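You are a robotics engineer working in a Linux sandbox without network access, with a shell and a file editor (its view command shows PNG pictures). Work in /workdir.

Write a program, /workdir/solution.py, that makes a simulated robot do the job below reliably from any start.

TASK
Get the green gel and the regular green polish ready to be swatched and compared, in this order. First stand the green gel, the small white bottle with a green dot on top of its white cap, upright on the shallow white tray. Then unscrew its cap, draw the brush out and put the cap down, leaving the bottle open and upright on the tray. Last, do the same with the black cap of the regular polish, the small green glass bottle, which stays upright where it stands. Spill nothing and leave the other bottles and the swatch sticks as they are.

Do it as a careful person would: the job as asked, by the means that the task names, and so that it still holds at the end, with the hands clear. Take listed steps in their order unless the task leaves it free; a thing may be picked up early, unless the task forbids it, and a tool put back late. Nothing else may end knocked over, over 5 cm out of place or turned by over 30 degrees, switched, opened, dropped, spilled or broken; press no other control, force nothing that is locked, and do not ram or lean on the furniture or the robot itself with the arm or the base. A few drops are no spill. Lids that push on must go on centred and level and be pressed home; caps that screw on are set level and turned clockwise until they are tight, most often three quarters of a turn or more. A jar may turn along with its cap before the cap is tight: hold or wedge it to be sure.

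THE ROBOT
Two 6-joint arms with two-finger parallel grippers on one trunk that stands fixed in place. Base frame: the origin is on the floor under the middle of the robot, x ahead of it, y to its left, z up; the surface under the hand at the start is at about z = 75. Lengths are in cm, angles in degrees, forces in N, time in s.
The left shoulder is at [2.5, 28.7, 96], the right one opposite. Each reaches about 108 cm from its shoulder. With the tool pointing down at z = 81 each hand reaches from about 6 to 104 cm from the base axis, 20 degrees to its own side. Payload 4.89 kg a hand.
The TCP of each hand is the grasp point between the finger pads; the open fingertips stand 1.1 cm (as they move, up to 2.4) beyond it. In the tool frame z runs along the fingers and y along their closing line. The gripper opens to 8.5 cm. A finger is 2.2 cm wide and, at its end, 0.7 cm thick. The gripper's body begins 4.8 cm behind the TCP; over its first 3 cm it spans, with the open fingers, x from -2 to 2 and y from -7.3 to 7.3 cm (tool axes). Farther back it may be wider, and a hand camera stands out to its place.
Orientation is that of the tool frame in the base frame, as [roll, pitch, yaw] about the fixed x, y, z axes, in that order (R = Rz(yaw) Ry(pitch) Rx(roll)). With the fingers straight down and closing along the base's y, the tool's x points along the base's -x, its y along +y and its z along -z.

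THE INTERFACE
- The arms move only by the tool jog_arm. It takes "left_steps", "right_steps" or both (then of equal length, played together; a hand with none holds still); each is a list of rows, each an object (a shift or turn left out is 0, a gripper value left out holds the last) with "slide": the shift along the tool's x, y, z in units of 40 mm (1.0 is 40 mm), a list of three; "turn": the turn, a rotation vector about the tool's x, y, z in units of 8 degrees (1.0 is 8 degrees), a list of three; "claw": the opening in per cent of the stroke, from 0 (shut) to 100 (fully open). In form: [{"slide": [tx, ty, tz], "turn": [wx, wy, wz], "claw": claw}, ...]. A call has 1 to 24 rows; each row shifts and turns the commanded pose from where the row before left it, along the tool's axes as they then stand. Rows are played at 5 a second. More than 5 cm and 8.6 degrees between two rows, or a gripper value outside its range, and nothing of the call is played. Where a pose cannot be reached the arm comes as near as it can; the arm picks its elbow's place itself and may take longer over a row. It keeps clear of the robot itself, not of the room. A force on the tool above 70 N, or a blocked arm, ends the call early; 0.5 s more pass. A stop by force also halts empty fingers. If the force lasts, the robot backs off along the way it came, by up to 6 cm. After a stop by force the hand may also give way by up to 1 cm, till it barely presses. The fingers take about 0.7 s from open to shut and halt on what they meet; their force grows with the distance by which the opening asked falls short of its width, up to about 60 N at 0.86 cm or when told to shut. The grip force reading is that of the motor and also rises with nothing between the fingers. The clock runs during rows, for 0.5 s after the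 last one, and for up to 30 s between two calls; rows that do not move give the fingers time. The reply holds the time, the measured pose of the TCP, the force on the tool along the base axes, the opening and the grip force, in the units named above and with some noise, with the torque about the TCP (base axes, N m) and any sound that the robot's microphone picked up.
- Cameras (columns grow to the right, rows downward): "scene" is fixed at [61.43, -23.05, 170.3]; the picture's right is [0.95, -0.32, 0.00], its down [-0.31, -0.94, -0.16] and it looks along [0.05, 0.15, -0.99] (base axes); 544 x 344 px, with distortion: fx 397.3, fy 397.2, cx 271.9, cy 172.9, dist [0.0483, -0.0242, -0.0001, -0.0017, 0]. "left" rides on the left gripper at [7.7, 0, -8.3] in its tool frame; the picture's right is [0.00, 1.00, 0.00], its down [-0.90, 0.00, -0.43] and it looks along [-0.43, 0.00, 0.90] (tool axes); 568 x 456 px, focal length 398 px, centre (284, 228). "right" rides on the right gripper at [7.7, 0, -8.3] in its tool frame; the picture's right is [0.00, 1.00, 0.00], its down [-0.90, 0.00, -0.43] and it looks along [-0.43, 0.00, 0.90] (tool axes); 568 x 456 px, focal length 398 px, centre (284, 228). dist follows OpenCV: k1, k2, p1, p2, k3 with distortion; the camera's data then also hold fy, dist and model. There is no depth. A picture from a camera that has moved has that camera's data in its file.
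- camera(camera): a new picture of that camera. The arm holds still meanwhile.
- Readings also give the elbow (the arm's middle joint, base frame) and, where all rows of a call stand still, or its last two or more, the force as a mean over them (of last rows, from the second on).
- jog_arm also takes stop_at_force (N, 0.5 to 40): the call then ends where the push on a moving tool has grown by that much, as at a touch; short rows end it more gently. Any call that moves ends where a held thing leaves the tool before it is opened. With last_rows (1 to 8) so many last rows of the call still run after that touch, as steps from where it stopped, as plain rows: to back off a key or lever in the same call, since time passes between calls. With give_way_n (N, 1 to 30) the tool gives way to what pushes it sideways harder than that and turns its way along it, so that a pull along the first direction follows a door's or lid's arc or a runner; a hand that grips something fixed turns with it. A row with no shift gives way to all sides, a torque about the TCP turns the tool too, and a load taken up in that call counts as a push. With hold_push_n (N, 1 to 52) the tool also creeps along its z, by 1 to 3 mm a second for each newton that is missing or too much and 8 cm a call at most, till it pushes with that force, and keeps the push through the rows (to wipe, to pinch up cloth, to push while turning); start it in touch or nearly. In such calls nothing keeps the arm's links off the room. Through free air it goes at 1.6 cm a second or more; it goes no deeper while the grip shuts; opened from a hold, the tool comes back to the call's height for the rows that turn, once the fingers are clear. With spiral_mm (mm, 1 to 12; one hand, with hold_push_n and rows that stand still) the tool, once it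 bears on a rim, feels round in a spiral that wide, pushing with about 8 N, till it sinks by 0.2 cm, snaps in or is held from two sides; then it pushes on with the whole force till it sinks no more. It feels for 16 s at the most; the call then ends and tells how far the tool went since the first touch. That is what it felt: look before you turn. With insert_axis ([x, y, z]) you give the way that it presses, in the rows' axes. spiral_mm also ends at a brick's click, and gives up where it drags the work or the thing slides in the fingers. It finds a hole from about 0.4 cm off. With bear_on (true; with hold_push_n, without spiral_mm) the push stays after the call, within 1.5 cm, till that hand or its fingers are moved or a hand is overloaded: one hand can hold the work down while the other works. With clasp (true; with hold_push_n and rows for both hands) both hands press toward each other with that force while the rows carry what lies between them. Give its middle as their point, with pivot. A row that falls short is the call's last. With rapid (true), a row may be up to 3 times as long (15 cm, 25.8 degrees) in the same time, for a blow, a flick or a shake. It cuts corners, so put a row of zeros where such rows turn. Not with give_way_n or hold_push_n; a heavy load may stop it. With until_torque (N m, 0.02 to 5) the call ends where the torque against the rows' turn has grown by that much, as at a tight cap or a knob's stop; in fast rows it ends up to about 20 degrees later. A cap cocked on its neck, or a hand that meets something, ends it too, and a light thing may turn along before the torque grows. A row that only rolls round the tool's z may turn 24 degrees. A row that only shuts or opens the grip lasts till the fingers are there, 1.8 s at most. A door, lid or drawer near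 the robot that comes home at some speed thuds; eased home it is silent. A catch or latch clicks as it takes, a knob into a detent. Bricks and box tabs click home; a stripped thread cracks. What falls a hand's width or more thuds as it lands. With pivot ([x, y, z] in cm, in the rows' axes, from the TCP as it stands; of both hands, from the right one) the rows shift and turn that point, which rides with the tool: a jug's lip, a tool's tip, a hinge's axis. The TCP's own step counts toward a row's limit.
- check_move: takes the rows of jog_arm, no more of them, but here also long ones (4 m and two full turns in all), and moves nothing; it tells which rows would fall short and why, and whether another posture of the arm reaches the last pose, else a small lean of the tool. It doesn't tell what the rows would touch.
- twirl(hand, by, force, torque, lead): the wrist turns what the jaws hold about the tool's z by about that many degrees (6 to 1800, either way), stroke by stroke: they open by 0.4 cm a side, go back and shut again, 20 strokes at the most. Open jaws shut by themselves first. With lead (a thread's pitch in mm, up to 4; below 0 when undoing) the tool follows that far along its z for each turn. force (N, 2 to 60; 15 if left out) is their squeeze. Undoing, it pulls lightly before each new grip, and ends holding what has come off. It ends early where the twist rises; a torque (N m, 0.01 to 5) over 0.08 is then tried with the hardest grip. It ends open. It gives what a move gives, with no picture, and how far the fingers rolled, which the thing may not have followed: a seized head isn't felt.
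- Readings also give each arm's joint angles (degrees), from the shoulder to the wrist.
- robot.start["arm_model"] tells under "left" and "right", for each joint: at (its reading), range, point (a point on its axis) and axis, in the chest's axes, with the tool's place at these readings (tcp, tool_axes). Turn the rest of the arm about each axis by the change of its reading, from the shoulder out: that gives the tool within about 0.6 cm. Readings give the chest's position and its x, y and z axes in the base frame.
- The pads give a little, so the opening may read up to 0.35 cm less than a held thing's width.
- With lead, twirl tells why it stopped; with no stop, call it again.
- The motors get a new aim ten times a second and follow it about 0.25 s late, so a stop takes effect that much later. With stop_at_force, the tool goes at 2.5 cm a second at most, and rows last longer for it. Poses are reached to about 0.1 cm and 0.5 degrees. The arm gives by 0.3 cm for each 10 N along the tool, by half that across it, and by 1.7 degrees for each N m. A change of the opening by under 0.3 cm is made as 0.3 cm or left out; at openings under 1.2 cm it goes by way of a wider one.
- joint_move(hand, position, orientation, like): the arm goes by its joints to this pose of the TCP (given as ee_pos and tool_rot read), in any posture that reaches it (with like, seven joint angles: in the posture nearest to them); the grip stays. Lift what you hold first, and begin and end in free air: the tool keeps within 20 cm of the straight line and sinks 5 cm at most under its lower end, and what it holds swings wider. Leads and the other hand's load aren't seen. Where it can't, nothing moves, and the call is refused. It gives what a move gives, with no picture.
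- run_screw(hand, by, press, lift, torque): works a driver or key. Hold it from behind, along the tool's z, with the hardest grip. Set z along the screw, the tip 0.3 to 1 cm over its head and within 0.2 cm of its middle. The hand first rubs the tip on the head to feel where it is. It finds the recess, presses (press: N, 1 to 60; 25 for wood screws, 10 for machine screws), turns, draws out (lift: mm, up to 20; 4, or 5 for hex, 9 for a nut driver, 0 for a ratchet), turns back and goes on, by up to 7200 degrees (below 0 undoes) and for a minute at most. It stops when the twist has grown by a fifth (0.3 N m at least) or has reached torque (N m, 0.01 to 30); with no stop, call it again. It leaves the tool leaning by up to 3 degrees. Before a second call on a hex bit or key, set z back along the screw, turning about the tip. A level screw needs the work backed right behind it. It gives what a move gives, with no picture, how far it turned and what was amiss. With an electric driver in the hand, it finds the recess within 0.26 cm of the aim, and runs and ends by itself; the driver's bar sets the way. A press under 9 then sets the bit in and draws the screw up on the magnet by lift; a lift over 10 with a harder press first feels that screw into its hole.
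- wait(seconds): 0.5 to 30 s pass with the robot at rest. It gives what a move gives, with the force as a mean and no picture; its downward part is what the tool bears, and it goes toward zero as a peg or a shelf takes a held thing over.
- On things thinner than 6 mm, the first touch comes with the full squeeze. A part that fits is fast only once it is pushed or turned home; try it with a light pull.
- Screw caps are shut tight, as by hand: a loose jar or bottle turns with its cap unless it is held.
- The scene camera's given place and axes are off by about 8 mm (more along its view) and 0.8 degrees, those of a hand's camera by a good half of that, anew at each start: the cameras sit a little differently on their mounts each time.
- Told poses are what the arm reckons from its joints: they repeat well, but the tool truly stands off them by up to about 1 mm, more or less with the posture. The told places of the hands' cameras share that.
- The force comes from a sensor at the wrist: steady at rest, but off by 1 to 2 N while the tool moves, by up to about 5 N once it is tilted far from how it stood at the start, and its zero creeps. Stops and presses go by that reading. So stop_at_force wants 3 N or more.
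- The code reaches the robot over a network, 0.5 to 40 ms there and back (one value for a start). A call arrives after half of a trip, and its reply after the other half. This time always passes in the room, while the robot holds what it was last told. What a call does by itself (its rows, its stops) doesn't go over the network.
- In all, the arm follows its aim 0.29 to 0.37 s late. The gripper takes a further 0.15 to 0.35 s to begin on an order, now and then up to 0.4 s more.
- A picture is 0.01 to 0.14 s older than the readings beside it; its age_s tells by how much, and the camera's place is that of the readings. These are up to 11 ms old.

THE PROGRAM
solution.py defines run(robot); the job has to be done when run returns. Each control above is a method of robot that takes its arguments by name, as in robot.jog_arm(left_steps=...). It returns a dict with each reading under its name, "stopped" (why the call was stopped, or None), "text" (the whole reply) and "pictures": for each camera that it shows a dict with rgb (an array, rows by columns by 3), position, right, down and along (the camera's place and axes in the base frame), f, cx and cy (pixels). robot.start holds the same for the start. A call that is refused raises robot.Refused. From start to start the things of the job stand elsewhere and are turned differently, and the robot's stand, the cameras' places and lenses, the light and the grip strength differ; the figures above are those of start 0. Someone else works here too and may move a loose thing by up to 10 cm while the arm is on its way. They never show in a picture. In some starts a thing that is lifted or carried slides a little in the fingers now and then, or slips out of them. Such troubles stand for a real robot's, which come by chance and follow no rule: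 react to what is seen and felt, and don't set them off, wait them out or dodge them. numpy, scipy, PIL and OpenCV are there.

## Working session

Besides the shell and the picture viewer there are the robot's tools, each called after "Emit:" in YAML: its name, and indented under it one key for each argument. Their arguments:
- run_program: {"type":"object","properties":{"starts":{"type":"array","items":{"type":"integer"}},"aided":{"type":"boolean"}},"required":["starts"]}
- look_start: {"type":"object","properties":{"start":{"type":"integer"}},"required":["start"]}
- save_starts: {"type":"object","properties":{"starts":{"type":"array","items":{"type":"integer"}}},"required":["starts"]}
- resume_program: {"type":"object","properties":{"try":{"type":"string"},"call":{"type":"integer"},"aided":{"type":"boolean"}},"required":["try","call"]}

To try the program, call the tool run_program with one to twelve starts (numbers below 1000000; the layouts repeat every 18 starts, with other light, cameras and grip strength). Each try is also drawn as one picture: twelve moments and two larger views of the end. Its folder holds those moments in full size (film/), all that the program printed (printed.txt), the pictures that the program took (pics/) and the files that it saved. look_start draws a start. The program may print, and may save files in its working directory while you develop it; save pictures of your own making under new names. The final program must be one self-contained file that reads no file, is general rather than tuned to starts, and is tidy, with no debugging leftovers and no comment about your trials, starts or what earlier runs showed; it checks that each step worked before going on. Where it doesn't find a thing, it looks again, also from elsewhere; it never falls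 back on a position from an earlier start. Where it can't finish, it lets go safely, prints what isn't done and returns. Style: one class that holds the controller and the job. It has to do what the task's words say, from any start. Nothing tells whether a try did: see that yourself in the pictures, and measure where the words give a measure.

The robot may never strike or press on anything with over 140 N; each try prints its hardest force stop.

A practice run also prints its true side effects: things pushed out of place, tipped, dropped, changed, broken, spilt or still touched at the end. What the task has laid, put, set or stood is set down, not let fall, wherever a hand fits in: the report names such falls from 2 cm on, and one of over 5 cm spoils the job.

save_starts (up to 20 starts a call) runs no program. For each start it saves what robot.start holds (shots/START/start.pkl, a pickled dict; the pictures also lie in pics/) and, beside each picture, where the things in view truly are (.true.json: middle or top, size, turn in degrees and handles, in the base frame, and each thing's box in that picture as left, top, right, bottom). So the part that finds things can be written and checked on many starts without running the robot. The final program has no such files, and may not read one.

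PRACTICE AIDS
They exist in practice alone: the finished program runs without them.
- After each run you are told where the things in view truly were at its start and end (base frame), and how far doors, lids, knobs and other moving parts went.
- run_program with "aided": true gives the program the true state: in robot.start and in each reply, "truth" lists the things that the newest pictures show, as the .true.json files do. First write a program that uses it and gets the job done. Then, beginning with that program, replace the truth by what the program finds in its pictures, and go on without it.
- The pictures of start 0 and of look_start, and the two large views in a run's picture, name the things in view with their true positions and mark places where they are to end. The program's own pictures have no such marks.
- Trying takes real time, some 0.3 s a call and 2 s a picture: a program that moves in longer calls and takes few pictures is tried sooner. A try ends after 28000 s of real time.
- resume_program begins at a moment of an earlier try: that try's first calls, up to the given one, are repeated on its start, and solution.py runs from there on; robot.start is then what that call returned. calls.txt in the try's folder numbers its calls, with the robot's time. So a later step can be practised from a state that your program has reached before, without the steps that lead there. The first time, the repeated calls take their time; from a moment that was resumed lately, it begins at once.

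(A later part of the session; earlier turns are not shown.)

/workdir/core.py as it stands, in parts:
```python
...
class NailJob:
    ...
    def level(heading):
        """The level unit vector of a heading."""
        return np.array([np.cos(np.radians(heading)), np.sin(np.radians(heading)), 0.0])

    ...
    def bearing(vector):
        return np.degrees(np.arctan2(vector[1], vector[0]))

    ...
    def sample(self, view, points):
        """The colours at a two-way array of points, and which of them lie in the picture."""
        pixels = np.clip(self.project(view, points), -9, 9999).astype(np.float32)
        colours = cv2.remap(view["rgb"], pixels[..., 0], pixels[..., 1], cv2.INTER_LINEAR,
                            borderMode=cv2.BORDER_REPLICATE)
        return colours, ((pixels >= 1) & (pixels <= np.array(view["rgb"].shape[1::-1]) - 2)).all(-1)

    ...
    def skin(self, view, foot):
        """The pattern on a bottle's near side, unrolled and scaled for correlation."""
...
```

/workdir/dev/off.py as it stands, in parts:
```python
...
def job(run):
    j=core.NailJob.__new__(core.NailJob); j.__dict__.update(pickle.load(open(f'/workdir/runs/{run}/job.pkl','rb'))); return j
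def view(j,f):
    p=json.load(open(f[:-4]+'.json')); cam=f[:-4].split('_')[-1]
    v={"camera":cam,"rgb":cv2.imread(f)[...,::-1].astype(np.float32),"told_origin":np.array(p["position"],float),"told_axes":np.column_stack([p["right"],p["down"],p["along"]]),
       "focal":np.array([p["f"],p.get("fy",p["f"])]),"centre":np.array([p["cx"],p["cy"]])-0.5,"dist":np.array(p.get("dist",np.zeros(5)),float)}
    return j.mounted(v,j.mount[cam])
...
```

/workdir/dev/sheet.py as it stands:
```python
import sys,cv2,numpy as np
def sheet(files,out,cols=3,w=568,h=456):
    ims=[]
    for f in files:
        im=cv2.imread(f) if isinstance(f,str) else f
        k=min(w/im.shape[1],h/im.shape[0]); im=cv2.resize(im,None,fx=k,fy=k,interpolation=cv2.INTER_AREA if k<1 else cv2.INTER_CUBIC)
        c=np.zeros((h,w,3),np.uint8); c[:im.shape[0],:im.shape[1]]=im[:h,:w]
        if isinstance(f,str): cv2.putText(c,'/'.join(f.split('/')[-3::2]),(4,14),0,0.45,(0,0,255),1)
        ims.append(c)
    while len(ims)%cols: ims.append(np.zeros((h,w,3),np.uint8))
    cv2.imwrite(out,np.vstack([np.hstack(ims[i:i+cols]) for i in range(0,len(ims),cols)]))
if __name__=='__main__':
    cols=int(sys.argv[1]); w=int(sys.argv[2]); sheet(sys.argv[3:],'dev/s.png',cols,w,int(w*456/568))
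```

```bash
cd /workdir; sed -n 800,1200p core.py
```

```text
        self.foot["gel"] = np.r_[foot[:2], self.floor_under(foot)]
        self.shift(hand, -9 * axes[:, 2] if held else 9 * UP, 1.5)

    def stand_gel(self):
        for _ in range(10):
            self.locate("gel")
            if self.gel_in_place():
                return
            self.move_gel()
        raise RuntimeError("the gel does not get onto the tray")

    # -------------------------------------------------------- opening a bottle

    def hold_poses(self, foot, heading):
        """The holding hand's poses: above and behind the bottle, behind it, and at it."""
        axes = self.facing(heading, HOLD_DIP, 180)
        place = foot + HOLD_HEIGHT * UP - HOLD_REACH * axes[:, 2]
        back = -self.level(heading)
        return [(place + offset, axes) for offset in (7 * back + 9 * UP, 5 * back + 2 * UP, 0 * UP)]

    def twist_poses(self, foot, heading, roll):
        """The twisting hand's poses along its stroke at the cap, and drawn up."""
        return [(foot + (TWIST_HEIGHT + lift) * UP, self.facing(heading, 90, roll + swing))
                for lift, swing in ((0, TWIST_SWING), (0, 0), (0, -TWIST_SWING), (DRAW, 0))]

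    def plan_opening(self, name):
        """The holding hand, its heading and the other hand's roll that leave the most room."""
        foot, plans = self.foot[name], []
        for holder, heading, roll in itertools.product(HANDS, range(-180, 180, 10), (0, 180)):
            awkward = abs((heading + 85 * SIDE[holder] + 180) % 360 - 180)
            hold, twist = self.hold_poses(foot, heading), self.twist_poses(foot, heading, roll)
            if awkward > 60 or not self.links(holder, *hold[0]):
                continue
            room = min(self.room(holder, hold[1:], skip=name, partner=twist[1]),
                       self.room(OTHER[holder], twist, skip=name, partner=hold[-1]) + 1.5)
            if room > -1.5:
                plans.append((min(room, 3) - awkward / 60 - roll / 600, holder, heading, roll))
        if not plans:
            raise RuntimeError(f"the two hands cannot both reach the {name}")
        return max(plans)[1:]

    def take_hold(self, name, holder, heading):
        """Hold a bottle's body from the side; False if it is not there any more."""
        self.park(OTHER[holder])
        self.grip(holder, 6.5)
        outward = self.bearing(self.foot[name] - self.arms[holder]["base"])
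        dip = next((dip for dip in (90, 75, 60) if self.links(
            holder, self.foot[name] + 20 * UP, self.facing(outward, dip), slack=2)), 50)
        if not self.pinpoint(holder, name, 8, self.facing(outward, dip), np.array([60, 0, -60]) * SIDE[holder]):
            return False
        above, behind, at = self.hold_poses(self.foot[name], heading)
        if not (self.travel(holder, *above) and self.still_there(holder, name)):
            return False
        if (self.move(holder, *behind) and self.still_there(holder, name)
                and self.move(holder, *at, 1.0, stop_at_force=6)):
            self.grip(holder, 0)
            if abs(self.gap(holder) - 2 * BODY_RADIUS) < 0.4:
                return True
            self.grip(holder, 6.5)
        self.move(holder, *behind)
        self.move(holder, *above)
        return False

    def release(self, name, holder, heading):
        """Let go of the opened bottle, back away and see that it stands."""
        above, behind, _ = self.hold_poses(self.foot[name], heading)
        self.grip(holder, 3.8)
        self.grip(holder, 6.5)
        stands = False
        for pose in (behind, above):
            self.move(holder, *pose, 1.0)
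            stands = stands or self.stands_open(self.look(holder), name)
        self.park(holder)
        if not stands:
            raise RuntimeError(f"the {name} is not seen to stand open")

    def pull_force(self, hand, by):
        """How much harder the cap holds the hand back after a small lift."""
        before = self.force(hand)[2]
        self.jog(hand, [{"slide": [0, 0, -by / 4]}, {}, {}, {}])
        return before - self.force(hand)[2]

    def unscrew(self, hand):
        """Turn the cap stroke by stroke until a light pull lifts it; False if the fingers lose it."""
        def swing(angle, count, rise=0.0):
            return [{"turn": [0, 0, angle / count / 8], "slide": [0, 0, -rise / count / 4]}] * count

        self.jog(hand, swing(TWIST_SWING, 3))
        for _ in range(16):
            self.grip(hand, 0)
            if abs(self.gap(hand) - 2 * CAP_RADIUS) > 0.45:
                return False
            if not self.jog(hand, swing(-2 * TWIST_SWING, 8, PITCH * TWIST_SWING / 180) + [{}, {}, {}]):
                return False
            lifted = 0.0
            while self.pull_force(hand, 0.3) < 2:
                lifted += 0.3
                if lifted > 0.5:
                    return self.jog(hand, swing(TWIST_SWING, 6) + [{}, {}])
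            self.jog(hand, [{"slide": [0, 0, (lifted + 0.3) / 4]}, {"claw": 100 * 3.0 / STROKE}])
            self.jog(hand, swing(2 * TWIST_SWING, 5))
        raise RuntimeError("the cap does not come off")

    def draw_cap(self, name, hand, axes):
        """Unscrew the held bottle's cap and draw its brush out; False if the cap falls beside it."""
        self.grip(hand, 3.6)
        self.pinpoint(hand, name, 7, axes, (-TWIST_SWING, TWIST_SWING, 0))
        place = self.foot[name] + TWIST_HEIGHT * UP
        if not self.travel(hand, place + DRAW * UP, axes):
            raise RuntimeError(f"the {hand} hand finds no way to the {name}'s cap")
        for _ in range(4):
            self.move(hand, place + 3.5 * UP, axes)
            if (self.move(hand, place, axes, 1.0, stop_at_force=5) and self.unscrew(hand)
                    and self.move(hand, place + DRAW * UP, axes, 0.5, stop_at_force=8) and self.holds_cap(hand)):
                return True
            self.grip(hand, 3.6)
            self.move(hand, np.r_[self.pose(hand)[0][:2], place[2] + DRAW])
            if not any(self.move(hand, place + DRAW * UP, axes @ Rotation.from_euler("z", roll, True).as_matrix())
                       and self.dot_near(self.look(hand), name, place, 1.5) is not None for roll in (0, 40)):
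                return False
        raise RuntimeError(f"the {name}'s cap does not come out")

    # ------------------------------------------------------- putting a cap down

    def free_spots(self, near, margin):
        """Places for a cap on bare table, the best first: close by, roomy and out of the hands' way."""
        spots = self.lattice(GRID_X[::4], GRID_Y[::4], TABLE).reshape(-1, 3)
        free = self.read_map(self.bare_room, spots)
        cost = self.beside(spots, near) + 5 * np.maximum(9 - free, 0)
        for name, foot in self.foot.items():
            free = np.minimum(free, self.beside(spots, foot) - 3)
            cost += 5 * np.maximum((10 if name in self.opened else 16) - self.beside(spots, foot), 0)
        for spot in self.caps.values():
            free = np.minimum(free, self.beside(spots, spot) - 3)
        return [spots[index] for index in np.argsort(cost) if free[index] > margin]

    def cap_way(self, start, goal):
        """A way for a cap that keeps away from the bottles, the other cap and the table's edge."""
        cells, room = self.lattice(GRID_X, GRID_Y, TABLE), self.ground_room
        for spot in [*self.foot.values(), *self.caps.values()]:
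            if self.beside(start, spot) > 2:
                room = np.minimum(room, self.beside(cells, spot) - BODY_RADIUS)
        return self.way(1 + np.maximum(7 - room, 0) ** 2, start, goal)

    def cap_paths(self, hand, name, tip, tilted):
        """Lists of poses that carry the drawn brush's tip over a place and tilt it there, the lowest first."""
        place, axes = self.pose(hand)
        start = self.encode(place + BRUSH_REACH * axes[:, 2], axes)
        end = self.encode(tip + BRUSH_HEIGHT * UP, tilted)
        end[5] = start[5] + (end[5] - start[5] + 180) % 360 - 180
        way = self.cap_way(place, tip)[::2]
        for height in BRUSH_HEIGHT + np.array([0, 2.5, 5, 9]):
            way[:, 2] = np.interp(self.beside(way, self.foot[name]), (4, 9), (start[2], TABLE + height))
            tips = self.path([np.r_[point, start[3:]] for point in way] + [end], 2.5, 7)
            yield [(point - BRUSH_REACH * turned[:, 2], turned) for point, turned in tips]

    def plan_laying(self, hand, name):
        """A spot for the held cap, the poses that bring it there, and the pose that lays it."""
        here = self.pose(hand)
        for margin, wanted in ((5.5, 1.5), (4, 0.7)):
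            wanted = min(wanted, self.room(hand, [here], slack=0) - 0.3)
            for spot, veer in itertools.product(self.free_spots(here[0], margin), (0, 15, -15, 30, -30, 50, 70)):
                heading = -SIDE[hand] * (90 + veer)
                tip, tilted = spot + CAP_LENGTH / 2 * self.level(heading), self.facing(heading, LAY_DIP, 180)
                down = (np.r_[(tip - BRUSH_REACH * tilted[:, 2])[:2], TABLE + LAY_HEIGHT], tilted)
                if self.room(hand, [down]) < margin / 3:
                    continue
                for poses in self.cap_paths(hand, name, tip, tilted):
                    if self.room(hand, poses, wanted) >= wanted:
                        return spot, poses, down
        raise RuntimeError(f"there is no free place for the {name}'s cap")

    def lay_cap(self, hand, name):
        """Lay the drawn cap on the table; False if it slips from the fingers on the way."""
        spot, poses, (place, axes) = self.plan_laying(hand, name)
        arrived = self.follow(hand, poses)
        if not self.holds_cap(hand):
            return False
        if not arrived:
            raise RuntimeError(f"the {hand} hand does not get to the place for the cap")
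        self.move(hand, place, axes, 0.3, stop_at_force=4)
        self.grip(hand, 2.4)
        self.grip(hand, 4.0)
        self.shift(hand, 7 * UP - 2 * axes[:, 2], 1.5)
        cap = self.cap_near(self.look(hand), spot, 8)
        if cap:
            self.caps[name] = cap[0]
        return cap is not None

    def cap_near(self, view, spot, within):
        """The nearest cap that lies on open ground and is not yet known: middle and heading, or None."""
        known = [(other, 2.5) for other in self.foot.values()] + [(other, 3) for other in self.caps.values()]
        caps = [(middle, heading) for middle, heading in (self.caps_in(view, spot) if view else [])
                if self.beside(middle, spot) < within and self.read_map(self.clutter_room, middle)[0] > 0
                and all(self.beside(middle + 2 * self.level(heading), other) > gap for other, gap in known)]
        return min(caps, key=lambda cap: self.beside(cap[0], spot), default=None)

    def find_cap(self, near):
        """Look for a fallen cap from ever farther places; its middle and heading, or None."""
        for ahead, aside in ((0, 0), (0, -15), (0, 15), (10, 0), (-8, 0), (0, -35), (0, 35)):
            spot = near + [ahead, aside, 0]
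            hand = "left" if spot[1] > 0 else "right"
            self.park(OTHER[hand])
            self.grip(hand, STROKE)
            cap = self.cap_near(self.view_from(hand, [spot[0] + 2, spot[1], TABLE + 24], 100), spot, 25)
            if cap:
                return cap
        return None

    def reach_cap(self, place, heading):
        """Bring a hand that fits in over a lying cap; that hand and its axes, or None."""
        for hand, roll in itertools.product(HANDS if place[1] > 0 else HANDS[::-1], (0, 180)):
            axes = self.facing(heading, 90, roll)
            if self.room(hand, [(place + 8 * UP, axes), (place, axes)], skip="cap") > 1:
                self.park(OTHER[hand])
                if self.travel(hand, place + 8 * UP, axes):
                    return hand, axes
        return None

    def grasp_offset(self, middle, heading):
        """From a lying cap's middle to the hand's place on it, with the fingers off the tray's rim."""
        along, across = self.level(heading), self.level(heading + 90)
        fingers = self.lattice((-1.1, 0, 1.1), (-2.6, -1.8, 1.8, 2.6), 0.0) @ [along, across, UP]
        back = max((1.7, 0.6, 2.7), key=lambda back: min(
            1.0, np.abs(self.outside_tray(middle - back * along + fingers) + 0.4).min()))
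        return (FINGER_REACH + 0.3 - CAP_RADIUS) * UP - back * along

    def fetch_cap(self, name, middle, heading):
        """Take a fallen cap up again and set it down on a free spot; False if it stays where it fell."""
        offset, spots = self.grasp_offset(middle, heading), self.free_spots(middle, 4)
        reached = spots and self.reach_cap(middle + offset, heading)
        if not reached:
            self.caps[name] = middle
            return False
        hand, axes = reached
        middle, _ = self.cap_near(self.look(hand), middle, 2) or (middle, heading)
        place, lift, held = middle + offset, 2.2 * UP, False
        self.grip(hand, 3.6)
        if self.move(hand, place + 4 * UP, axes) and self.move(hand, place, axes, 0.5, stop_at_force=4):
            self.grip(hand, 0)
            if self.holds_cap(hand):
                way = self.cap_way(middle, spots[0]) + middle[2] * UP + offset + lift
                self.shift(hand, lift)
                self.follow(hand, [(point, axes) for point in way])
                held = self.holds_cap(hand)
            if held:
                self.shift(hand, -lift - 0.5 * UP, 0.2, stop_at_force=3)
            self.grip(hand, 3.6)
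        spot = self.pose(hand)[0] - offset
        self.shift(hand, 8 * UP, 1.5)
        cap = self.cap_near(self.look(hand), spot, 12)
        self.caps[name] = cap[0] if cap else spot
        self.park(hand)
        return held

    # ------------------------------------------------------------------ the job

    def open_bottle(self, name):
        """Hold a bottle, take its cap off, put the cap down and let the bottle go."""
        for attempt in range(5):
            if name == "polish":
                self.locate(name)
            elif attempt:
                self.stand_gel()
            holder, heading, roll = self.plan_opening(name)
            if self.take_hold(name, holder, heading):
                break
        else:
            raise RuntimeError(f"the hand gets no hold of the {name}")
        hand = OTHER[holder]
        drawn = self.draw_cap(name, hand, self.facing(heading, 90, roll))
        self.opened.add(name)
        self.load[hand] = HELD_CAP
        laid = drawn and self.lay_cap(hand, name)
        self.load[hand] = NOTHING
        place, axes = self.pose(hand)
        self.park(hand)
        self.release(name, holder, heading)
        if not laid:
            cap = self.find_cap(place + BRUSH_REACH * axes[:, 2])
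            if not cap:
                self.notes.append(f"The {name}'s cap is off, but is not seen lying on the table.")
            elif not self.fetch_cap(name, *cap):
                self.notes.append(f"The {name}'s cap slipped from the fingers and lies where it fell.")

    def let_go(self):
        """Lower whatever the hands carry till it touches, open them and draw them back."""
        for hand in sorted(HANDS, key=lambda hand: -self.pose(hand)[0][2]):
            if len(self.load[hand]):
                self.shift(hand, (TABLE + LAY_HEIGHT - self.pose(hand)[0][2]) * UP, 0.3, stop_at_force=3)
                self.load[hand] = NOTHING
            if self.pose(hand)[0][2] < TABLE + 20:
                self.grip(hand, max(self.gap(hand), min(self.gap(hand) + 2, 5.5)))
                self.shift(hand, -8 * self.pose(hand)[1][:, 2])
                self.shift(hand, 12 * UP, 2.0)

    def run(self):
        steps = [("stand the green gel on the tray", self.stand_gel),
                 ("open the green gel", lambda: self.open_bottle("gel")),
                 ("open the green polish", lambda: self.open_bottle("polish"))]
        try:
            while steps:
                steps[0][1]()
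                steps.pop(0)
        except (RuntimeError, self.robot.Refused) as error:
            print(f"Stopped, since {error}. Not done: {'; '.join(name for name, _ in steps)}.")
            self.let_go()
        else:
            print("Both bottles stand open, the gel on the tray.")
        for note in self.notes:
            print(note)


def run(robot):
    NailJob(robot).run()
```

```bash
cd /workdir; cat dev/off.py; echo ------; cat dev/hooks.py; echo ------; cat dev/faults.py; echo -----; cat dev/mk.sh; ls runs; ls runs/014_start43 runs/014_start43/pics | head -100
```

```text
import sys,glob,pickle,json,re; sys.path.insert(0,'/workdir/dev'); sys.path.insert(0,'/workdir')
import numpy as np,cv2,core
from sheet import sheet
def job(run):
    j=core.NailJob.__new__(core.NailJob); j.__dict__.update(pickle.load(open(f'/workdir/runs/{run}/job.pkl','rb'))); return j
def view(j,f):
    p=json.load(open(f[:-4]+'.json')); cam=f[:-4].split('_')[-1]
    v={"camera":cam,"rgb":cv2.imread(f)[...,::-1].astype(np.float32),"told_origin":np.array(p["position"],float),"told_axes":np.column_stack([p["right"],p["down"],p["along"]]),
       "focal":np.array([p["f"],p.get("fy",p["f"])]),"centre":np.array([p["cx"],p["cy"]])-0.5,"dist":np.array(p.get("dist",np.zeros(5)),float)}
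    return j.mounted(v,j.mount[cam])
def pics(run): return sorted(glob.glob(f'/workdir/runs/{run}/pics/*.png'))[3:]
def true0(run):
    T={}
    for l in open(f'/workdir/runs/{run}/log.txt'):
        m=re.search(r'#1 TRUE (.*?) \((\[.*?\]), (.*?),',l)
        if m: T[m[1]]=(np.array(eval(m[2])),float(m[3]))
    return T
RUNS=sorted(r.split('/')[-1] for r in glob.glob('/workdir/runs/01[01]_*'))
------


# ---- dev hooks
import functools, pickle, time, traceback
_Base = NailJob
LOG = open("log.txt", "w")
def _fmt(v):
    if isinstance(v, np.ndarray): return str(np.round(v, 2).tolist()) if v.size < 7 else "arr"
    if isinstance(v, dict): return "{..}"
    if isinstance(v, (tuple, list)): return "(" + ",".join(_fmt(x) for x in v[:4]) + ")"
    if isinstance(v, (float, np.floating)): return f"{v:.2f}"
    return str(v)
def _log(*a):
    print(*a, file=LOG, flush=True)
class _Spy:
    def __init__(s, r): s.r = r; s.start = r.start; s.Refused = r.Refused; s.n = 0; s.truth = {}
    def __getattr__(s, name):
        def call(**k):
            out = getattr(s.r, name)(**k); s.n += 1
            extra = [l for l in out["text"].split("\n") if not l.startswith(("left_", "right_", "chest", "time", "taken", "left joints", "right joints", "every row"))]
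            if extra or out["stopped"]: _log(f"   #{s.n} !! {name} t={out.get('time')}", out["stopped"], extra)
            if name == "camera": _log(f"   #{s.n} pic {k['camera']}")
            for t in out.get("truth", []):
                key = t["name"]
                if key == "brush cap" and (t["centre"][0] > 76 or t.get("tilt", 0) < 5): continue
                if key in ("green gel bottle", "white swatch tray", "green polish bottle", "brush cap"):
                    val = (t["centre"], t.get("yaw"), t.get("tilt"))
                    if key == "brush cap": key += str(round(t["centre"][1] / 8))
                    old = s.truth.get(key)
                    if old is None or np.linalg.norm(np.subtract(old[0], val[0])) > 0.15 or abs(old[2] - val[2]) > 2:
                        s.truth[key] = val; _log(f"   #{s.n} TRUE {t['name']} {val}")
            return out
        return call
def _wrap(name):
    f = getattr(_Base, name)
    @functools.wraps(f)
    def g(self, *a, **k):
        t = time.time(); r = f(self, *a, **k)
        _log(f"#{self.robot.n} t={self.state['time']} {name}{_fmt(a)} -> {_fmt(r)} [{time.time()-t:.0f}s]", {n: _fmt(v) for n, v in self.foot.items()} if name in ("pinpoint", "locate", "still_there") else "",
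             _fmt(self.tray) if name == "follow_tray" else "", (self.gap(a[0]), _fmt(self.force(a[0]))) if name in ("grip", "pull_force") else "")
        return r
    setattr(_Base, name, g)
for _n in "survey locate follow_tray pinpoint fit_sightings still_there plan_pick pick_gel plan_carry carry_gel set_down gel_in_place plan_opening take_hold grip pull_force draw_cap plan_laying lay_cap cap_near find_cap fetch_cap reach_cap stands_open open_bottle".split() + EXTRA:
    if hasattr(_Base, _n): _wrap(_n)
def run(robot):
    job = _Base(_Spy(robot))
    try: job.run()
    finally:
        _log("mounts", _fmt(job.mount["left"]), _fmt(job.mount["right"]))
        pickle.dump({k: v for k, v in job.__dict__.items() if k not in ("robot", "sightings", "state")}, open("job.pkl", "wb"))
------


# ---- dev faults (aided runs only), keyed by layout
_TRAYS = {0: (64.6, -22.6), 3: (62.4, -6.3), 4: (62.5, -15.4), 6: (59.2, -26.2), 7: (56.7, -22.6), 8: (62.2, -11.4), 9: (54.7, -14.7), 13: (59.2, -27.1), 14: (64.5, -11.2), 16: (59.8, -17.6)}
_count = {}
def _layout(self):
    c = self.robot.truth.get("white swatch tray", [(0, 0)])[0]
    return next((k for k, v in _TRAYS.items() if np.hypot(v[0] - c[0], v[1] - c[1]) < 0.35), None)
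def _after(name, fn):
    f = getattr(_Base, name)
    def g(self, *a, **k):
        r = f(self, *a, **k)
        key = (name,) + tuple(x for x in a if x in ("gel", "polish")) if all(not isinstance(x, np.ndarray) for x in a) else (name,) + tuple(x for x in a if isinstance(x, str) and x in ("gel", "polish"))
        if r is not False: _count[key] = _count.get(key, 0) + 1
        out = fn(self, _layout(self), key, _count.get(key, 0) if r is not False else -1, a)
        return r if out is None else out
    setattr(_Base, name, g)
def _shift(self, name, by):
    self.foot[name] = self.foot[name] + [*by, 0]; _log("FAULT shift", name, by)
def _f(self, L, key, n, a):
    if L == 0 and key == ("locate", "gel") and n == 1: _shift(self, "gel", (-5, -4))
    if L == 0 and key == ("pinpoint", "gel") and n == 1: _shift(self, "gel", (-6, -1))
    if L in (3, 4) and key == ("locate", "gel") and n == 1:
        side = self.level(self.tray[1] + 90)[:2]; side = side * -np.sign(side[1])
        self.tray = (self.tray[0] + side * (7.0 if L == 3 else 10.5), self.tray[1]); self.draw_map(); _log("FAULT tray", self.tray)
    if L == 6 and key == ("pinpoint", "gel") and n == 2: _shift(self, "gel", (3, -3))
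    if L == 6 and key == ("locate", "polish") and n == 1: _shift(self, "polish", (0, 8))
    if L == 6 and key == ("pinpoint", "polish") and n == 1: _shift(self, "polish", (-4, 3))
    if key == ("unscrew",) and ((L == 9 and n == 1) or (L == 13 and n in (1, 2)) or (L == 16 and n == 2)):
        hand = a[0]; self.shift(hand, {9: 2.0, 13: 5.8, 16: 3.6}[L] * UP, 0.5); self.grip(hand, 2.6); _log("FAULT cap dropped"); return False
for _n in ("locate", "pinpoint", "unscrew"): _after(_n, _f)
_move = _Base.move
def _slippy(self, hand, place, axes=None, step=2.0, **o):
    L = _layout(self)
    if L in (7, 8, 14) and self.load[hand] is HELD_NEAR and step == 1.5 and "slip" not in _count:
        here = self.pose(hand)[0]
        if (L == 7 and here[0] < 84.5) or (L == 8 and self.outside_tray(here) < 1.6) or (L == 14 and here[0] < 93):
            _count["slip"] = 1; _log("FAULT gel slips")
            self.jog(hand, [{"claw": 30}] + self.rows([self.pose(hand), (here + (place - here) * 0.6, axes)]))
            return False
    return _move(self, hand, place, axes, step, **o)
_Base.move = _slippy
-----
#!/bin/bash
cd /workdir; cp core.py solution.py
if [ "$1" = hooks ]; then echo "EXTRA = '${2}'.split()" >> solution.py; cat dev/hooks.py >> solution.py; fi
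python3 -m py_compile solution.py
002_start0
003_start0
004_start0
005_start0
006_start0
007_start10
007_start11
007_start14
007_start16
009_start0
010_start1
010_start2
010_start3
010_start4
010_start5
010_start6
011_start10
011_start11
011_start13
011_start14
011_start16
011_start17
011_start18
011_start19
011_start20
011_start7
011_start8
011_start9
012_start10
012_start11
012_start12
012_start17
012_start19
012_start2
012_start20
012_start5
013_start10
013_start19
013_start21
013_start22
013_start24
013_start26
013_start27
013_start32
013_start33
013_start34
014_start36
014_start39
014_start40
014_start42
014_start43
014_start44
014_start45
014_start49
runs/014_start43:
calls.txt
film
film.png
job.pkl
log.txt
pics
printed.txt
solution.py

runs/014_start43/pics:
000_left.json
000_left.png
000_right.json
000_right.png
000_scene.json
000_scene.png
004_left.json
004_left.png
006_left.json
006_left.png
010_right.json
010_right.png
013_right.json
013_right.png
015_scene.json
015_scene.png
019_right.json
019_right.png
022_right.json
022_right.png
025_right.json
025_right.png
027_right.json
027_right.png
030_right.json
030_right.png
032_right.json
032_right.png
035_right.json
035_right.png
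041_right.json
041_right.png
047_right.json
047_right.png
049_right.json
049_right.png
052_right.json
052_right.png
054_right.json
054_right.png
056_right.json
056_right.png
064_left.json
064_left.png
067_left.json
067_left.png
073_right.json
073_right.png
076_right.json
076_right.png
078_scene.json
078_scene.png
082_right.json
082_right.png
085_right.json
085_right.png
087_right.json
087_right.png
090_right.json
090_right.png
092_right.json
092_right.png
095_right.json
095_right.png
100_right.json
100_right.png
106_right.json
106_right.png
108_right.json
108_right.png
120_left.json
120_left.png
122_left.json
122_left.png
128_right.json
128_right.png
130_right.json
130_right.png
133_scene.json
133_scene.png
136_right.json
136_right.png
140_right.json
140_right.png
142_right.json
142_right.png
144_right.json
144_right.png
147_right.json
```

```bash
cd /workdir; sed -n 105,175p runs/014_start43/calls.txt | cut -c1-200; cat dev/sheet.py
```

```text
105 170.1 s camera
106 173.2 s jog_arm
107 173.2 s camera
108 175.6 s jog_arm
109 175.6 s camera
110 178.8 s jog_arm
111 183.1 s jog_arm
112 183.1 s camera
113 184.7 s jog_arm
114 186.6 s jog_arm
115 186.7 s camera
116 188.4 s jog_arm
117 188.4 s camera
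118 192.1 s jog_arm
119 192.2 s camera
120 196.9 s jog_arm
121 196.9 s camera
122 200.1 s jog_arm
123 200.1 s camera
124 201.7 s jog_arm
125 202.8 s jog_arm
126 204.3 s jog_arm
127 206.0 s jog_arm
128 206.0 s camera
129 209.2 s jog_arm
130 210.7 s jog_arm
131 211.8 s jog_arm
132 213.1 s jog_arm
133 213.2 s camera
134 214.9 s jog_arm
135 214.9 s camera
136 216.7 s jog_arm
137 216.7 s camera
138 218.5 s jog_arm
139 218.5 s camera
140 220.3 s jog_arm
141 220.3 s camera
142 222.1 s jog_arm
143 222.1 s camera
144 223.9 s jog_arm
145 223.9 s camera
146 225.7 s jog_arm
147 225.7 s camera
148 227.4 s jog_arm
149 227.4 s camera
150 229.2 s jog_arm
151 229.2 s camera
152 231.0 s jog_arm
153 231.0 s camera
154 232.9 s jog_arm
155 232.9 s camera
156 234.7 s jog_arm
157 234.7 s camera
158 236.1 s jog_arm
159 237.4 s jog_arm
160 238.5 s jog_arm
161 240.3 s jog_arm
162 242.0 s jog_arm
163 243.3 s jog_arm
164 245.0 s jog_arm
165 247.1 s jog_arm
166 248.4 s jog_arm
167 250.1 s jog_arm
168 252.0 s jog_arm
169 253.2 s jog_arm
170 254.9 s jog_arm
171 257.3 s jog_arm
172 258.6 s jog_arm
173 259.7 s jog_arm
174 262.6 s jog_arm
175 265.1 s jog_arm
import sys,cv2,numpy as np
def sheet(files,out,cols=3,w=568,h=456):
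    ims=[]
    for f in files:
        im=cv2.imread(f) if isinstance(f,str) else f
        k=min(w/im.shape[1],h/im.shape[0]); im=cv2.resize(im,None,fx=k,fy=k,interpolation=cv2.INTER_AREA if k<1 else cv2.INTER_CUBIC)
        c=np.zeros((h,w,3),np.uint8); c[:im.shape[0],:im.shape[1]]=im[:h,:w]
        if isinstance(f,str): cv2.putText(c,'/'.join(f.split('/')[-3::2]),(4,14),0,0.45,(0,0,255),1)
        ims.append(c)
    while len(ims)%cols: ims.append(np.zeros((h,w,3),np.uint8))
    cv2.imwrite(out,np.vstack([np.hstack(ims[i:i+cols]) for i in range(0,len(ims),cols)]))
if __name__=='__main__':
    cols=int(sys.argv[1]); w=int(sys.argv[2]); sheet(sys.argv[3:],'dev/s.png',cols,w,int(w*456/568))
```

```bash
cd /workdir; grep -n "" runs/014_start43/log.txt | sed -n 60,150p | cut -c1-220; ls runs/014_start43/pics/*.png | tail -22
```

```text
60:   #77 pic right
61:#77 t=125.3 fit_sightings((([92.87, -9.84, 82.75],(({..},[277.48, 233.32]),({..},[287.66, 225.39]),({..},[280.51, 198.34]))),([84.19, -10.17, 82.75],(({..},[275.68, 227.63]),({..},[280.46, 228.79]),({..},[278.25, 226.
62:#77 t=125.3 pinpoint(right,gel,8,arr) -> True [22s] {'polish': '[65.95, 9.52, 75.05]', 'gel': '[84.21, -10.15, 75.05]'}  
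63:#79 t=128.2 grip(right,3.60) -> None [5s]   (3.64, '[-1.21, -0.21, 0.4]')
64:   #82 pic right
65:#82 t=131.5 still_there(right,gel) -> True [1s] {'polish': '[65.95, 9.52, 75.05]', 'gel': '[84.21, -10.15, 75.05]'}  
66:#85 t=137.2 grip(right,0) -> None [8s]   (1.8, '[-0.72, 0.34, 0.71]')
67:#86 t=138.6 pick_gel(right,arr) -> True [52s]   
68:#86 t=138.6 plan_carry(arr,[56.5, -22.5, 75.0]) -> ([84.21, -10.15, 77.0],[81.31, -10.0, 77.0],[78.4, -10.0, 77.0],[75.5, -10.06, 77.0]) [0s]   
69:   #87 pic right
70:   #88 TRUE green gel bottle ([84.0, -10.1, 77.8], -119.0, 1)
71:   #89 pic right
72:#89 t=140.4 carry_gel(right,arr) -> [-0.15, -0.07, 9.41] [7s]   
73:   #92 !! jog_arm t=144.2 stopped in row 3 (right hand): the force on the tool changed by as much as was asked; the commanded pose now lies on the row's line, as far along as the tool got ["stopped in row 3 (right han
74:#94 t=146.8 grip(right,3.60) -> None [5s]   (3.6, '[-0.47, 0.38, 0.36]')
75:#94 t=146.8 set_down(right,[-0.15, -0.07, 9.41]) -> None [12s]   
76:#96 t=153.9 grip(left,8.50) -> None [0s]   (8.52, '[0.15, 0.48, 1.43]')
77:   #98 pic left
78:   #100 pic left
79:#103 t=166.1 grip(right,8.50) -> None [5s]   (8.52, '[-0.69, -0.08, 0.58]')
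80:   #105 pic right
81:   #107 pic right
82:   #109 pic scene
83:#109 t=175.6 follow_tray(({..},{..},{..},{..}),4,arr) -> None [0s]  ([56.55, -22.72],43) 
84:#109 t=175.6 survey() -> None [50s]   
85:   #112 pic right
86:#112 t=183.1 locate(gel) -> None [65s] {'polish': '[65.94, 9.53, 75.05]', 'gel': '[83.92, -10.1, 75.05]'}  
87:#112 t=183.1 gel_in_place() -> False [0s]   
88:#112 t=183.1 plan_pick() -> (right,arr) [0s]   
89:   #115 pic right
90:   #117 pic right
91:   #119 pic right
92:   #121 pic right
93:   #123 pic right
94:#123 t=200.1 fit_sightings((([92.87, -9.84, 82.75],(({..},[277.48, 233.32]),({..},[287.66, 225.39]),({..},[280.51, 198.34]))),([84.19, -10.17, 82.75],(({..},[275.68, 227.63]),({..},[280.46, 228.79]),({..},[278.25, 226
95:#123 t=200.1 pinpoint(right,gel,8,arr) -> True [25s] {'polish': '[65.94, 9.53, 75.05]', 'gel': '[83.91, -10.07, 75.05]'}  
96:#125 t=202.8 grip(right,3.60) -> None [6s]   (3.6, '[-1.02, 0.41, 0.54]')
97:   #128 pic right
98:#128 t=206.0 still_there(right,gel) -> True [1s] {'polish': '[65.94, 9.53, 75.05]', 'gel': '[83.91, -10.07, 75.05]'}  
99:#131 t=211.8 grip(right,0) -> None [9s]   (1.84, '[-0.88, -0.17, 0.61]')
100:#132 t=213.1 pick_gel(right,arr) -> True [58s]   
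101:#132 t=213.1 plan_carry(arr,[56.5, -22.5, 75.0]) -> ([83.91, -10.07, 77.0],[80.96, -10.0, 77.0],[77.99, -10.0, 77.0],[75.03, -10.16, 77.0]) [0s]   
102:   #133 pic right
103:   #134 TRUE green gel bottle ([84.0, -10.1, 79.7], -119.0, 0)
104:   #135 pic right
105:   #136 TRUE green gel bottle ([81.0, -10.0, 79.5], -119.0, 0)
106:   #137 pic right
107:   #138 TRUE green gel bottle ([77.9, -9.8, 77.8], -124.0, 2)
108:   #139 pic right
109:   #140 TRUE green gel bottle ([75.0, -9.9, 77.8], -123.0, 3)
110:   #141 pic right
111:   #142 TRUE green gel bottle ([72.4, -11.4, 77.7], -123.0, 2)
112:   #143 pic right
113:   #144 TRUE green gel bottle ([70.3, -13.5, 77.7], -123.0, 2)
114:   #145 pic right
115:   #146 TRUE green gel bottle ([68.2, -15.6, 77.8], -123.0, 2)
116:   #147 pic right
117:   #148 TRUE green gel bottle ([66.1, -17.8, 77.7], -123.0, 2)
118:   #148 TRUE white swatch tray ([56.0, -23.1, 75.6], -138.0, 0)
119:   #149 pic right
120:   #150 TRUE green gel bottle ([63.9, -19.7, 77.8], -123.0, 2)
121:   #150 TRUE white swatch tray ([53.8, -24.7, 75.6], -142.0, 0)
122:   #151 pic right
123:   #152 TRUE green gel bottle ([61.1, -20.9, 77.7], -123.0, 2)
124:   #152 TRUE white swatch tray ([51.3, -26.2, 75.6], -145.0, 0)
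125:   #153 pic right
126:   #154 TRUE green gel bottle ([58.4, -21.7, 77.8], -123.0, 2)
127:   #154 TRUE white swatch tray ([48.8, -27.4, 75.6], -146.0, 0)
128:   #155 pic right
129:   #156 !! jog_arm t=234.7 None ['heard: thud, thud']
130:   #156 TRUE green gel bottle ([56.4, -22.4, 77.8], -123.0, 2)
131:   #156 TRUE white swatch tray ([37.6, -29.3, 1.1], -24.0, 178)
132:   #157 pic right
133:#157 t=234.7 carry_gel(right,arr) -> [-0.23, -0.05, 6.93] [74s]   
134:   #158 TRUE white swatch tray ([37.7, -29.3, 0.6], -23.0, 180)
135:   #160 !! jog_arm t=238.5 stopped in row 3 (right hand): the force on the tool changed by as much as was asked; the commanded pose now lies on the row's line, as far along as the tool got ["stopped in row 3 (right h
136:   #161 TRUE green gel bottle ([56.4, -22.4, 79.7], -123.0, 2)
137:   #162 TRUE green gel bottle ([59.9, -22.4, 77.8], -123.0, 2)
138:   #163 !! jog_arm t=243.3 stopped in row 4 (right hand): the force on the tool changed by as much as was asked; the commanded pose now lies on the row's line, as far along as the tool got ["stopped in row 4 (right h
139:   #164 TRUE green gel bottle ([59.9, -22.4, 79.6], -123.0, 1)
140:   #165 TRUE green gel bottle ([52.9, -22.4, 77.8], -123.0, 1)
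141:   #166 !! jog_arm t=248.4 stopped in row 4 (right hand): the force on the tool changed by as much as was asked; the commanded pose now lies on the row's line, as far along as the tool got ["stopped in row 4 (right h
142:   #167 TRUE green gel bottle ([52.9, -22.4, 79.7], -123.0, 1)
143:   #168 TRUE green gel bottle ([56.5, -18.9, 77.8], -123.0, 1)
144:   #169 !! jog_arm t=253.2 stopped in row 3 (right hand): the force on the tool changed by as much as was asked; the commanded pose now lies on the row's line, as far along as the tool got ["stopped in row 3 (right h
145:   #170 TRUE green gel bottle ([56.5, -18.9, 79.6], -123.0, 1)
146:   #171 !! jog_arm t=257.3 stopped in row 9 (right hand): the force on the tool changed by as much as was asked; the commanded pose now lies on the row's line, as far along as the tool got ["stopped in row 9 (right h
147:   #171 TRUE green gel bottle ([56.5, -18.9, 77.7], -123.0, 1)
148:#173 t=259.7 grip(right,3.76) -> None [5s]   (3.79, '[-0.97, -0.54, 0.58]')
149:mounts [0.0, 0.0, 0.0, 0.0, 0.0, 0.0] [0.17, 0.01, 0.04, -0.03, 0.01, -0.02]
runs/014_start43/pics/130_right.png
runs/014_start43/pics/133_scene.png
runs/014_start43/pics/136_right.png
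runs/014_start43/pics/140_right.png
runs/014_start43/pics/142_right.png
runs/014_start43/pics/144_right.png
runs/014_start43/pics/147_right.png
runs/014_start43/pics/149_right.png
runs/014_start43/pics/154_right.png
runs/014_start43/pics/160_right.png
runs/014_start43/pics/162_right.png
runs/014_start43/pics/164_right.png
runs/014_start43/pics/166_right.png
runs/014_start43/pics/169_right.png
runs/014_start43/pics/171_right.png
runs/014_start43/pics/173_right.png
runs/014_start43/pics/175_right.png
runs/014_start43/pics/177_right.png
runs/014_start43/pics/179_right.png
runs/014_start43/pics/181_right.png
runs/014_start43/pics/184_right.png
runs/014_start43/pics/186_right.png
```

```bash
cd /workdir; P=runs/014_start43/pics; python3 dev/sheet.py 3 520 $P/160_right.png $P/162_right.png $P/164_right.png $P/166_right.png $P/169_right.png $P/171_right.png; for n in 154 160 162 164 166 169; do python3 -c "
import json;p=json.load(open('$P/${n}_right.json'));print($n,p['position'],p.get('age_s'))"; done
```

```text
154 [73.23, -12.69, 92.39] 0.023
160 [74.36, -12.41, 88.2] 0.042
162 [74.37, -12.43, 90.16] 0.041
164 [71.44, -12.34, 89.96] 0.048
166 [68.39, -12.34, 90.03] 0.031
169 [65.47, -12.55, 89.98] 0.023
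```

View /workdir/dev/s.png

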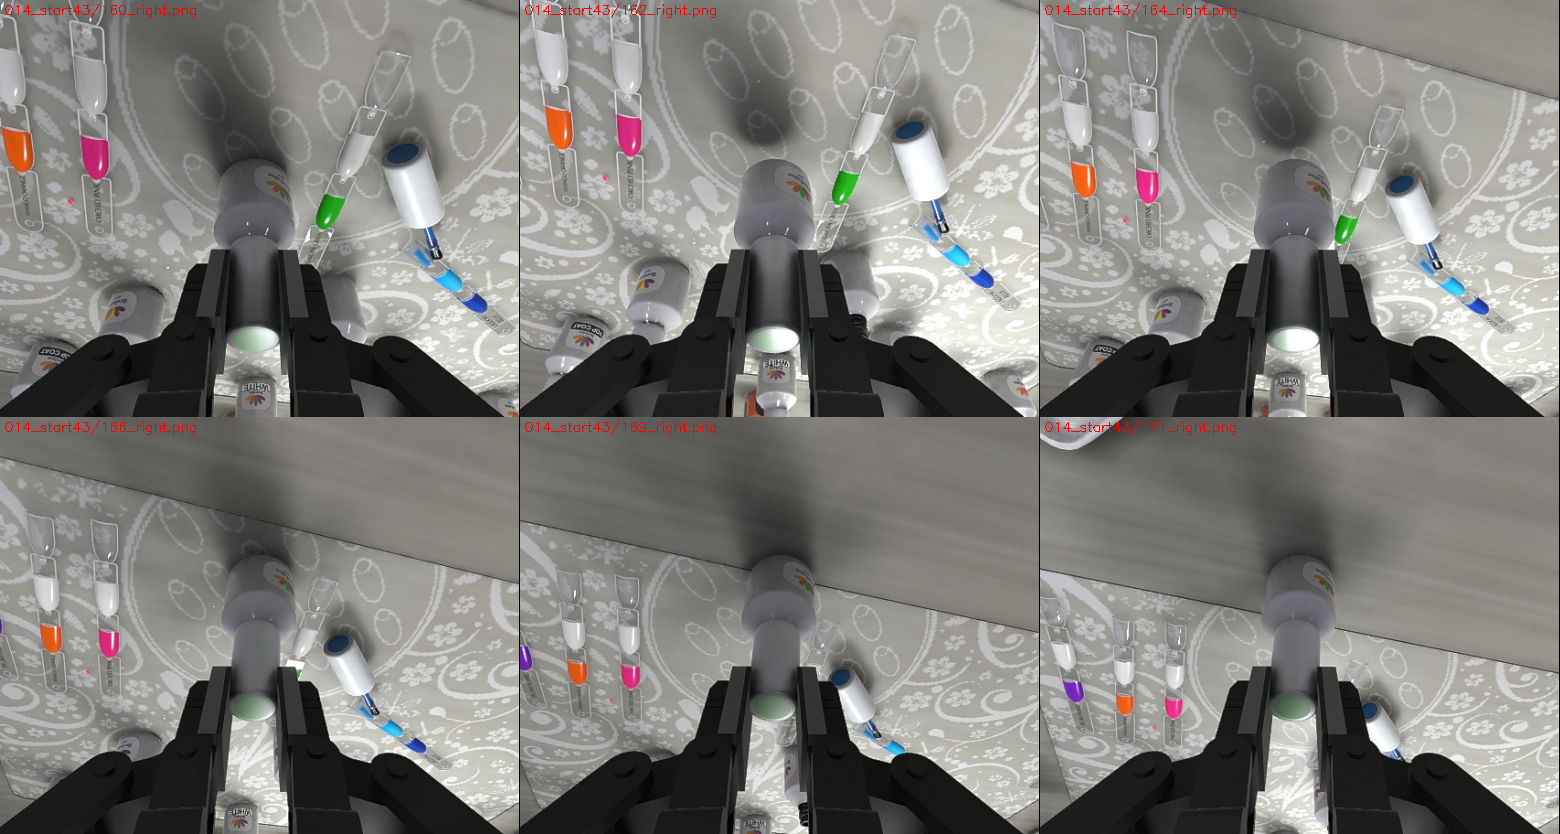

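```bash
cd /workdir; cat > dev/t24.py <<'E'
from off import *
import matplotlib
E
cat > dev/t24.py <<'E'
from off import *
np.set_printoptions(precision=2,suppress=True,linewidth=200)
UP=core.UP
j=job('014_start43'); P='/workdir/runs/014_start43/pics/'
V=[view(j,P+f'{n}_right.png') for n in (160,162,164,166,169)]
foot0=np.array([83.91,-10.07,75.05])
drops=np.arange(-0.3,3.2,0.1)
ims=[]
def raw(view,foot):
    heights=np.arange(-2,8,0.03); radii=np.interp(heights,(3,4.1),(1.65,.92)); toward=j.bearing(view['origin']-foot)
    around=np.array([j.level(toward+a) for a in np.arange(-80,81,1.0)])
    return j.sample(view,foot+heights[:,None,None]*UP+radii[:,None,None]*around)[0][::-1,:,::-1].astype(np.uint8)
for a,b in zip(V,V[1:]):
    fa=foot0+a['origin']-V[0]['origin']; fb=foot0+b['origin']-V[0]['origin']
    s=j.skin(a,fa); c=np.array([j.skin(b,fb-d*UP)@s for d in drops]); print(c, drops[c.argmax()])
for v in V:
    f=foot0+v['origin']-V[0]['origin']; ims.append(raw(v,f))
ims.append(raw(V[3],foot0+V[3]['origin']-V[0]['origin']-1.85*UP))
cv2.imwrite('s.png',cv2.resize(np.hstack(ims),None,fx=1.5,fy=1.5))
E
cd dev; python3 t24.py
```

```text
[ 0.22  0.44  0.52  0.45  0.28  0.08 -0.08 -0.15 -0.16 -0.13 -0.03  0.07  0.13  0.17  0.25  0.29  0.3   0.28  0.23  0.17  0.1   0.06  0.07  0.11  0.15  0.17  0.14  0.06 -0.04 -0.13 -0.19 -0.2  -0.19
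 -0.17 -0.14] -0.09999999999999998
[ 0.19  0.45  0.84  0.99  0.81  0.45  0.1  -0.17 -0.33 -0.38 -0.34 -0.26 -0.23 -0.2  -0.1   0.02  0.08  0.1   0.07  0.04  0.01 -0.02 -0.03 -0.01 -0.   -0.   -0.01 -0.01 -0.   -0.    0.01  0.02  0.05
  0.07  0.09] 5.551115123125783e-17
[ 0.22  0.29  0.33  0.31  0.26  0.17  0.07 -0.02 -0.05 -0.04 -0.02 -0.01 -0.01 -0.01  0.    0.03  0.03  0.   -0.01  0.03  0.09  0.13  0.16  0.14  0.07 -0.04 -0.14 -0.19 -0.19 -0.15 -0.1  -0.06 -0.03
 -0.05 -0.12] -0.09999999999999998
[ 0.68  0.82  0.9   0.89  0.75  0.54  0.31  0.11 -0.05 -0.14 -0.15 -0.14 -0.13 -0.12 -0.14 -0.15 -0.12 -0.06  0.01  0.06  0.09  0.08  0.07  0.04  0.01  0.    0.01  0.03  0.05  0.07  0.08  0.05  0.01
 -0.04 -0.09] -0.09999999999999998
```

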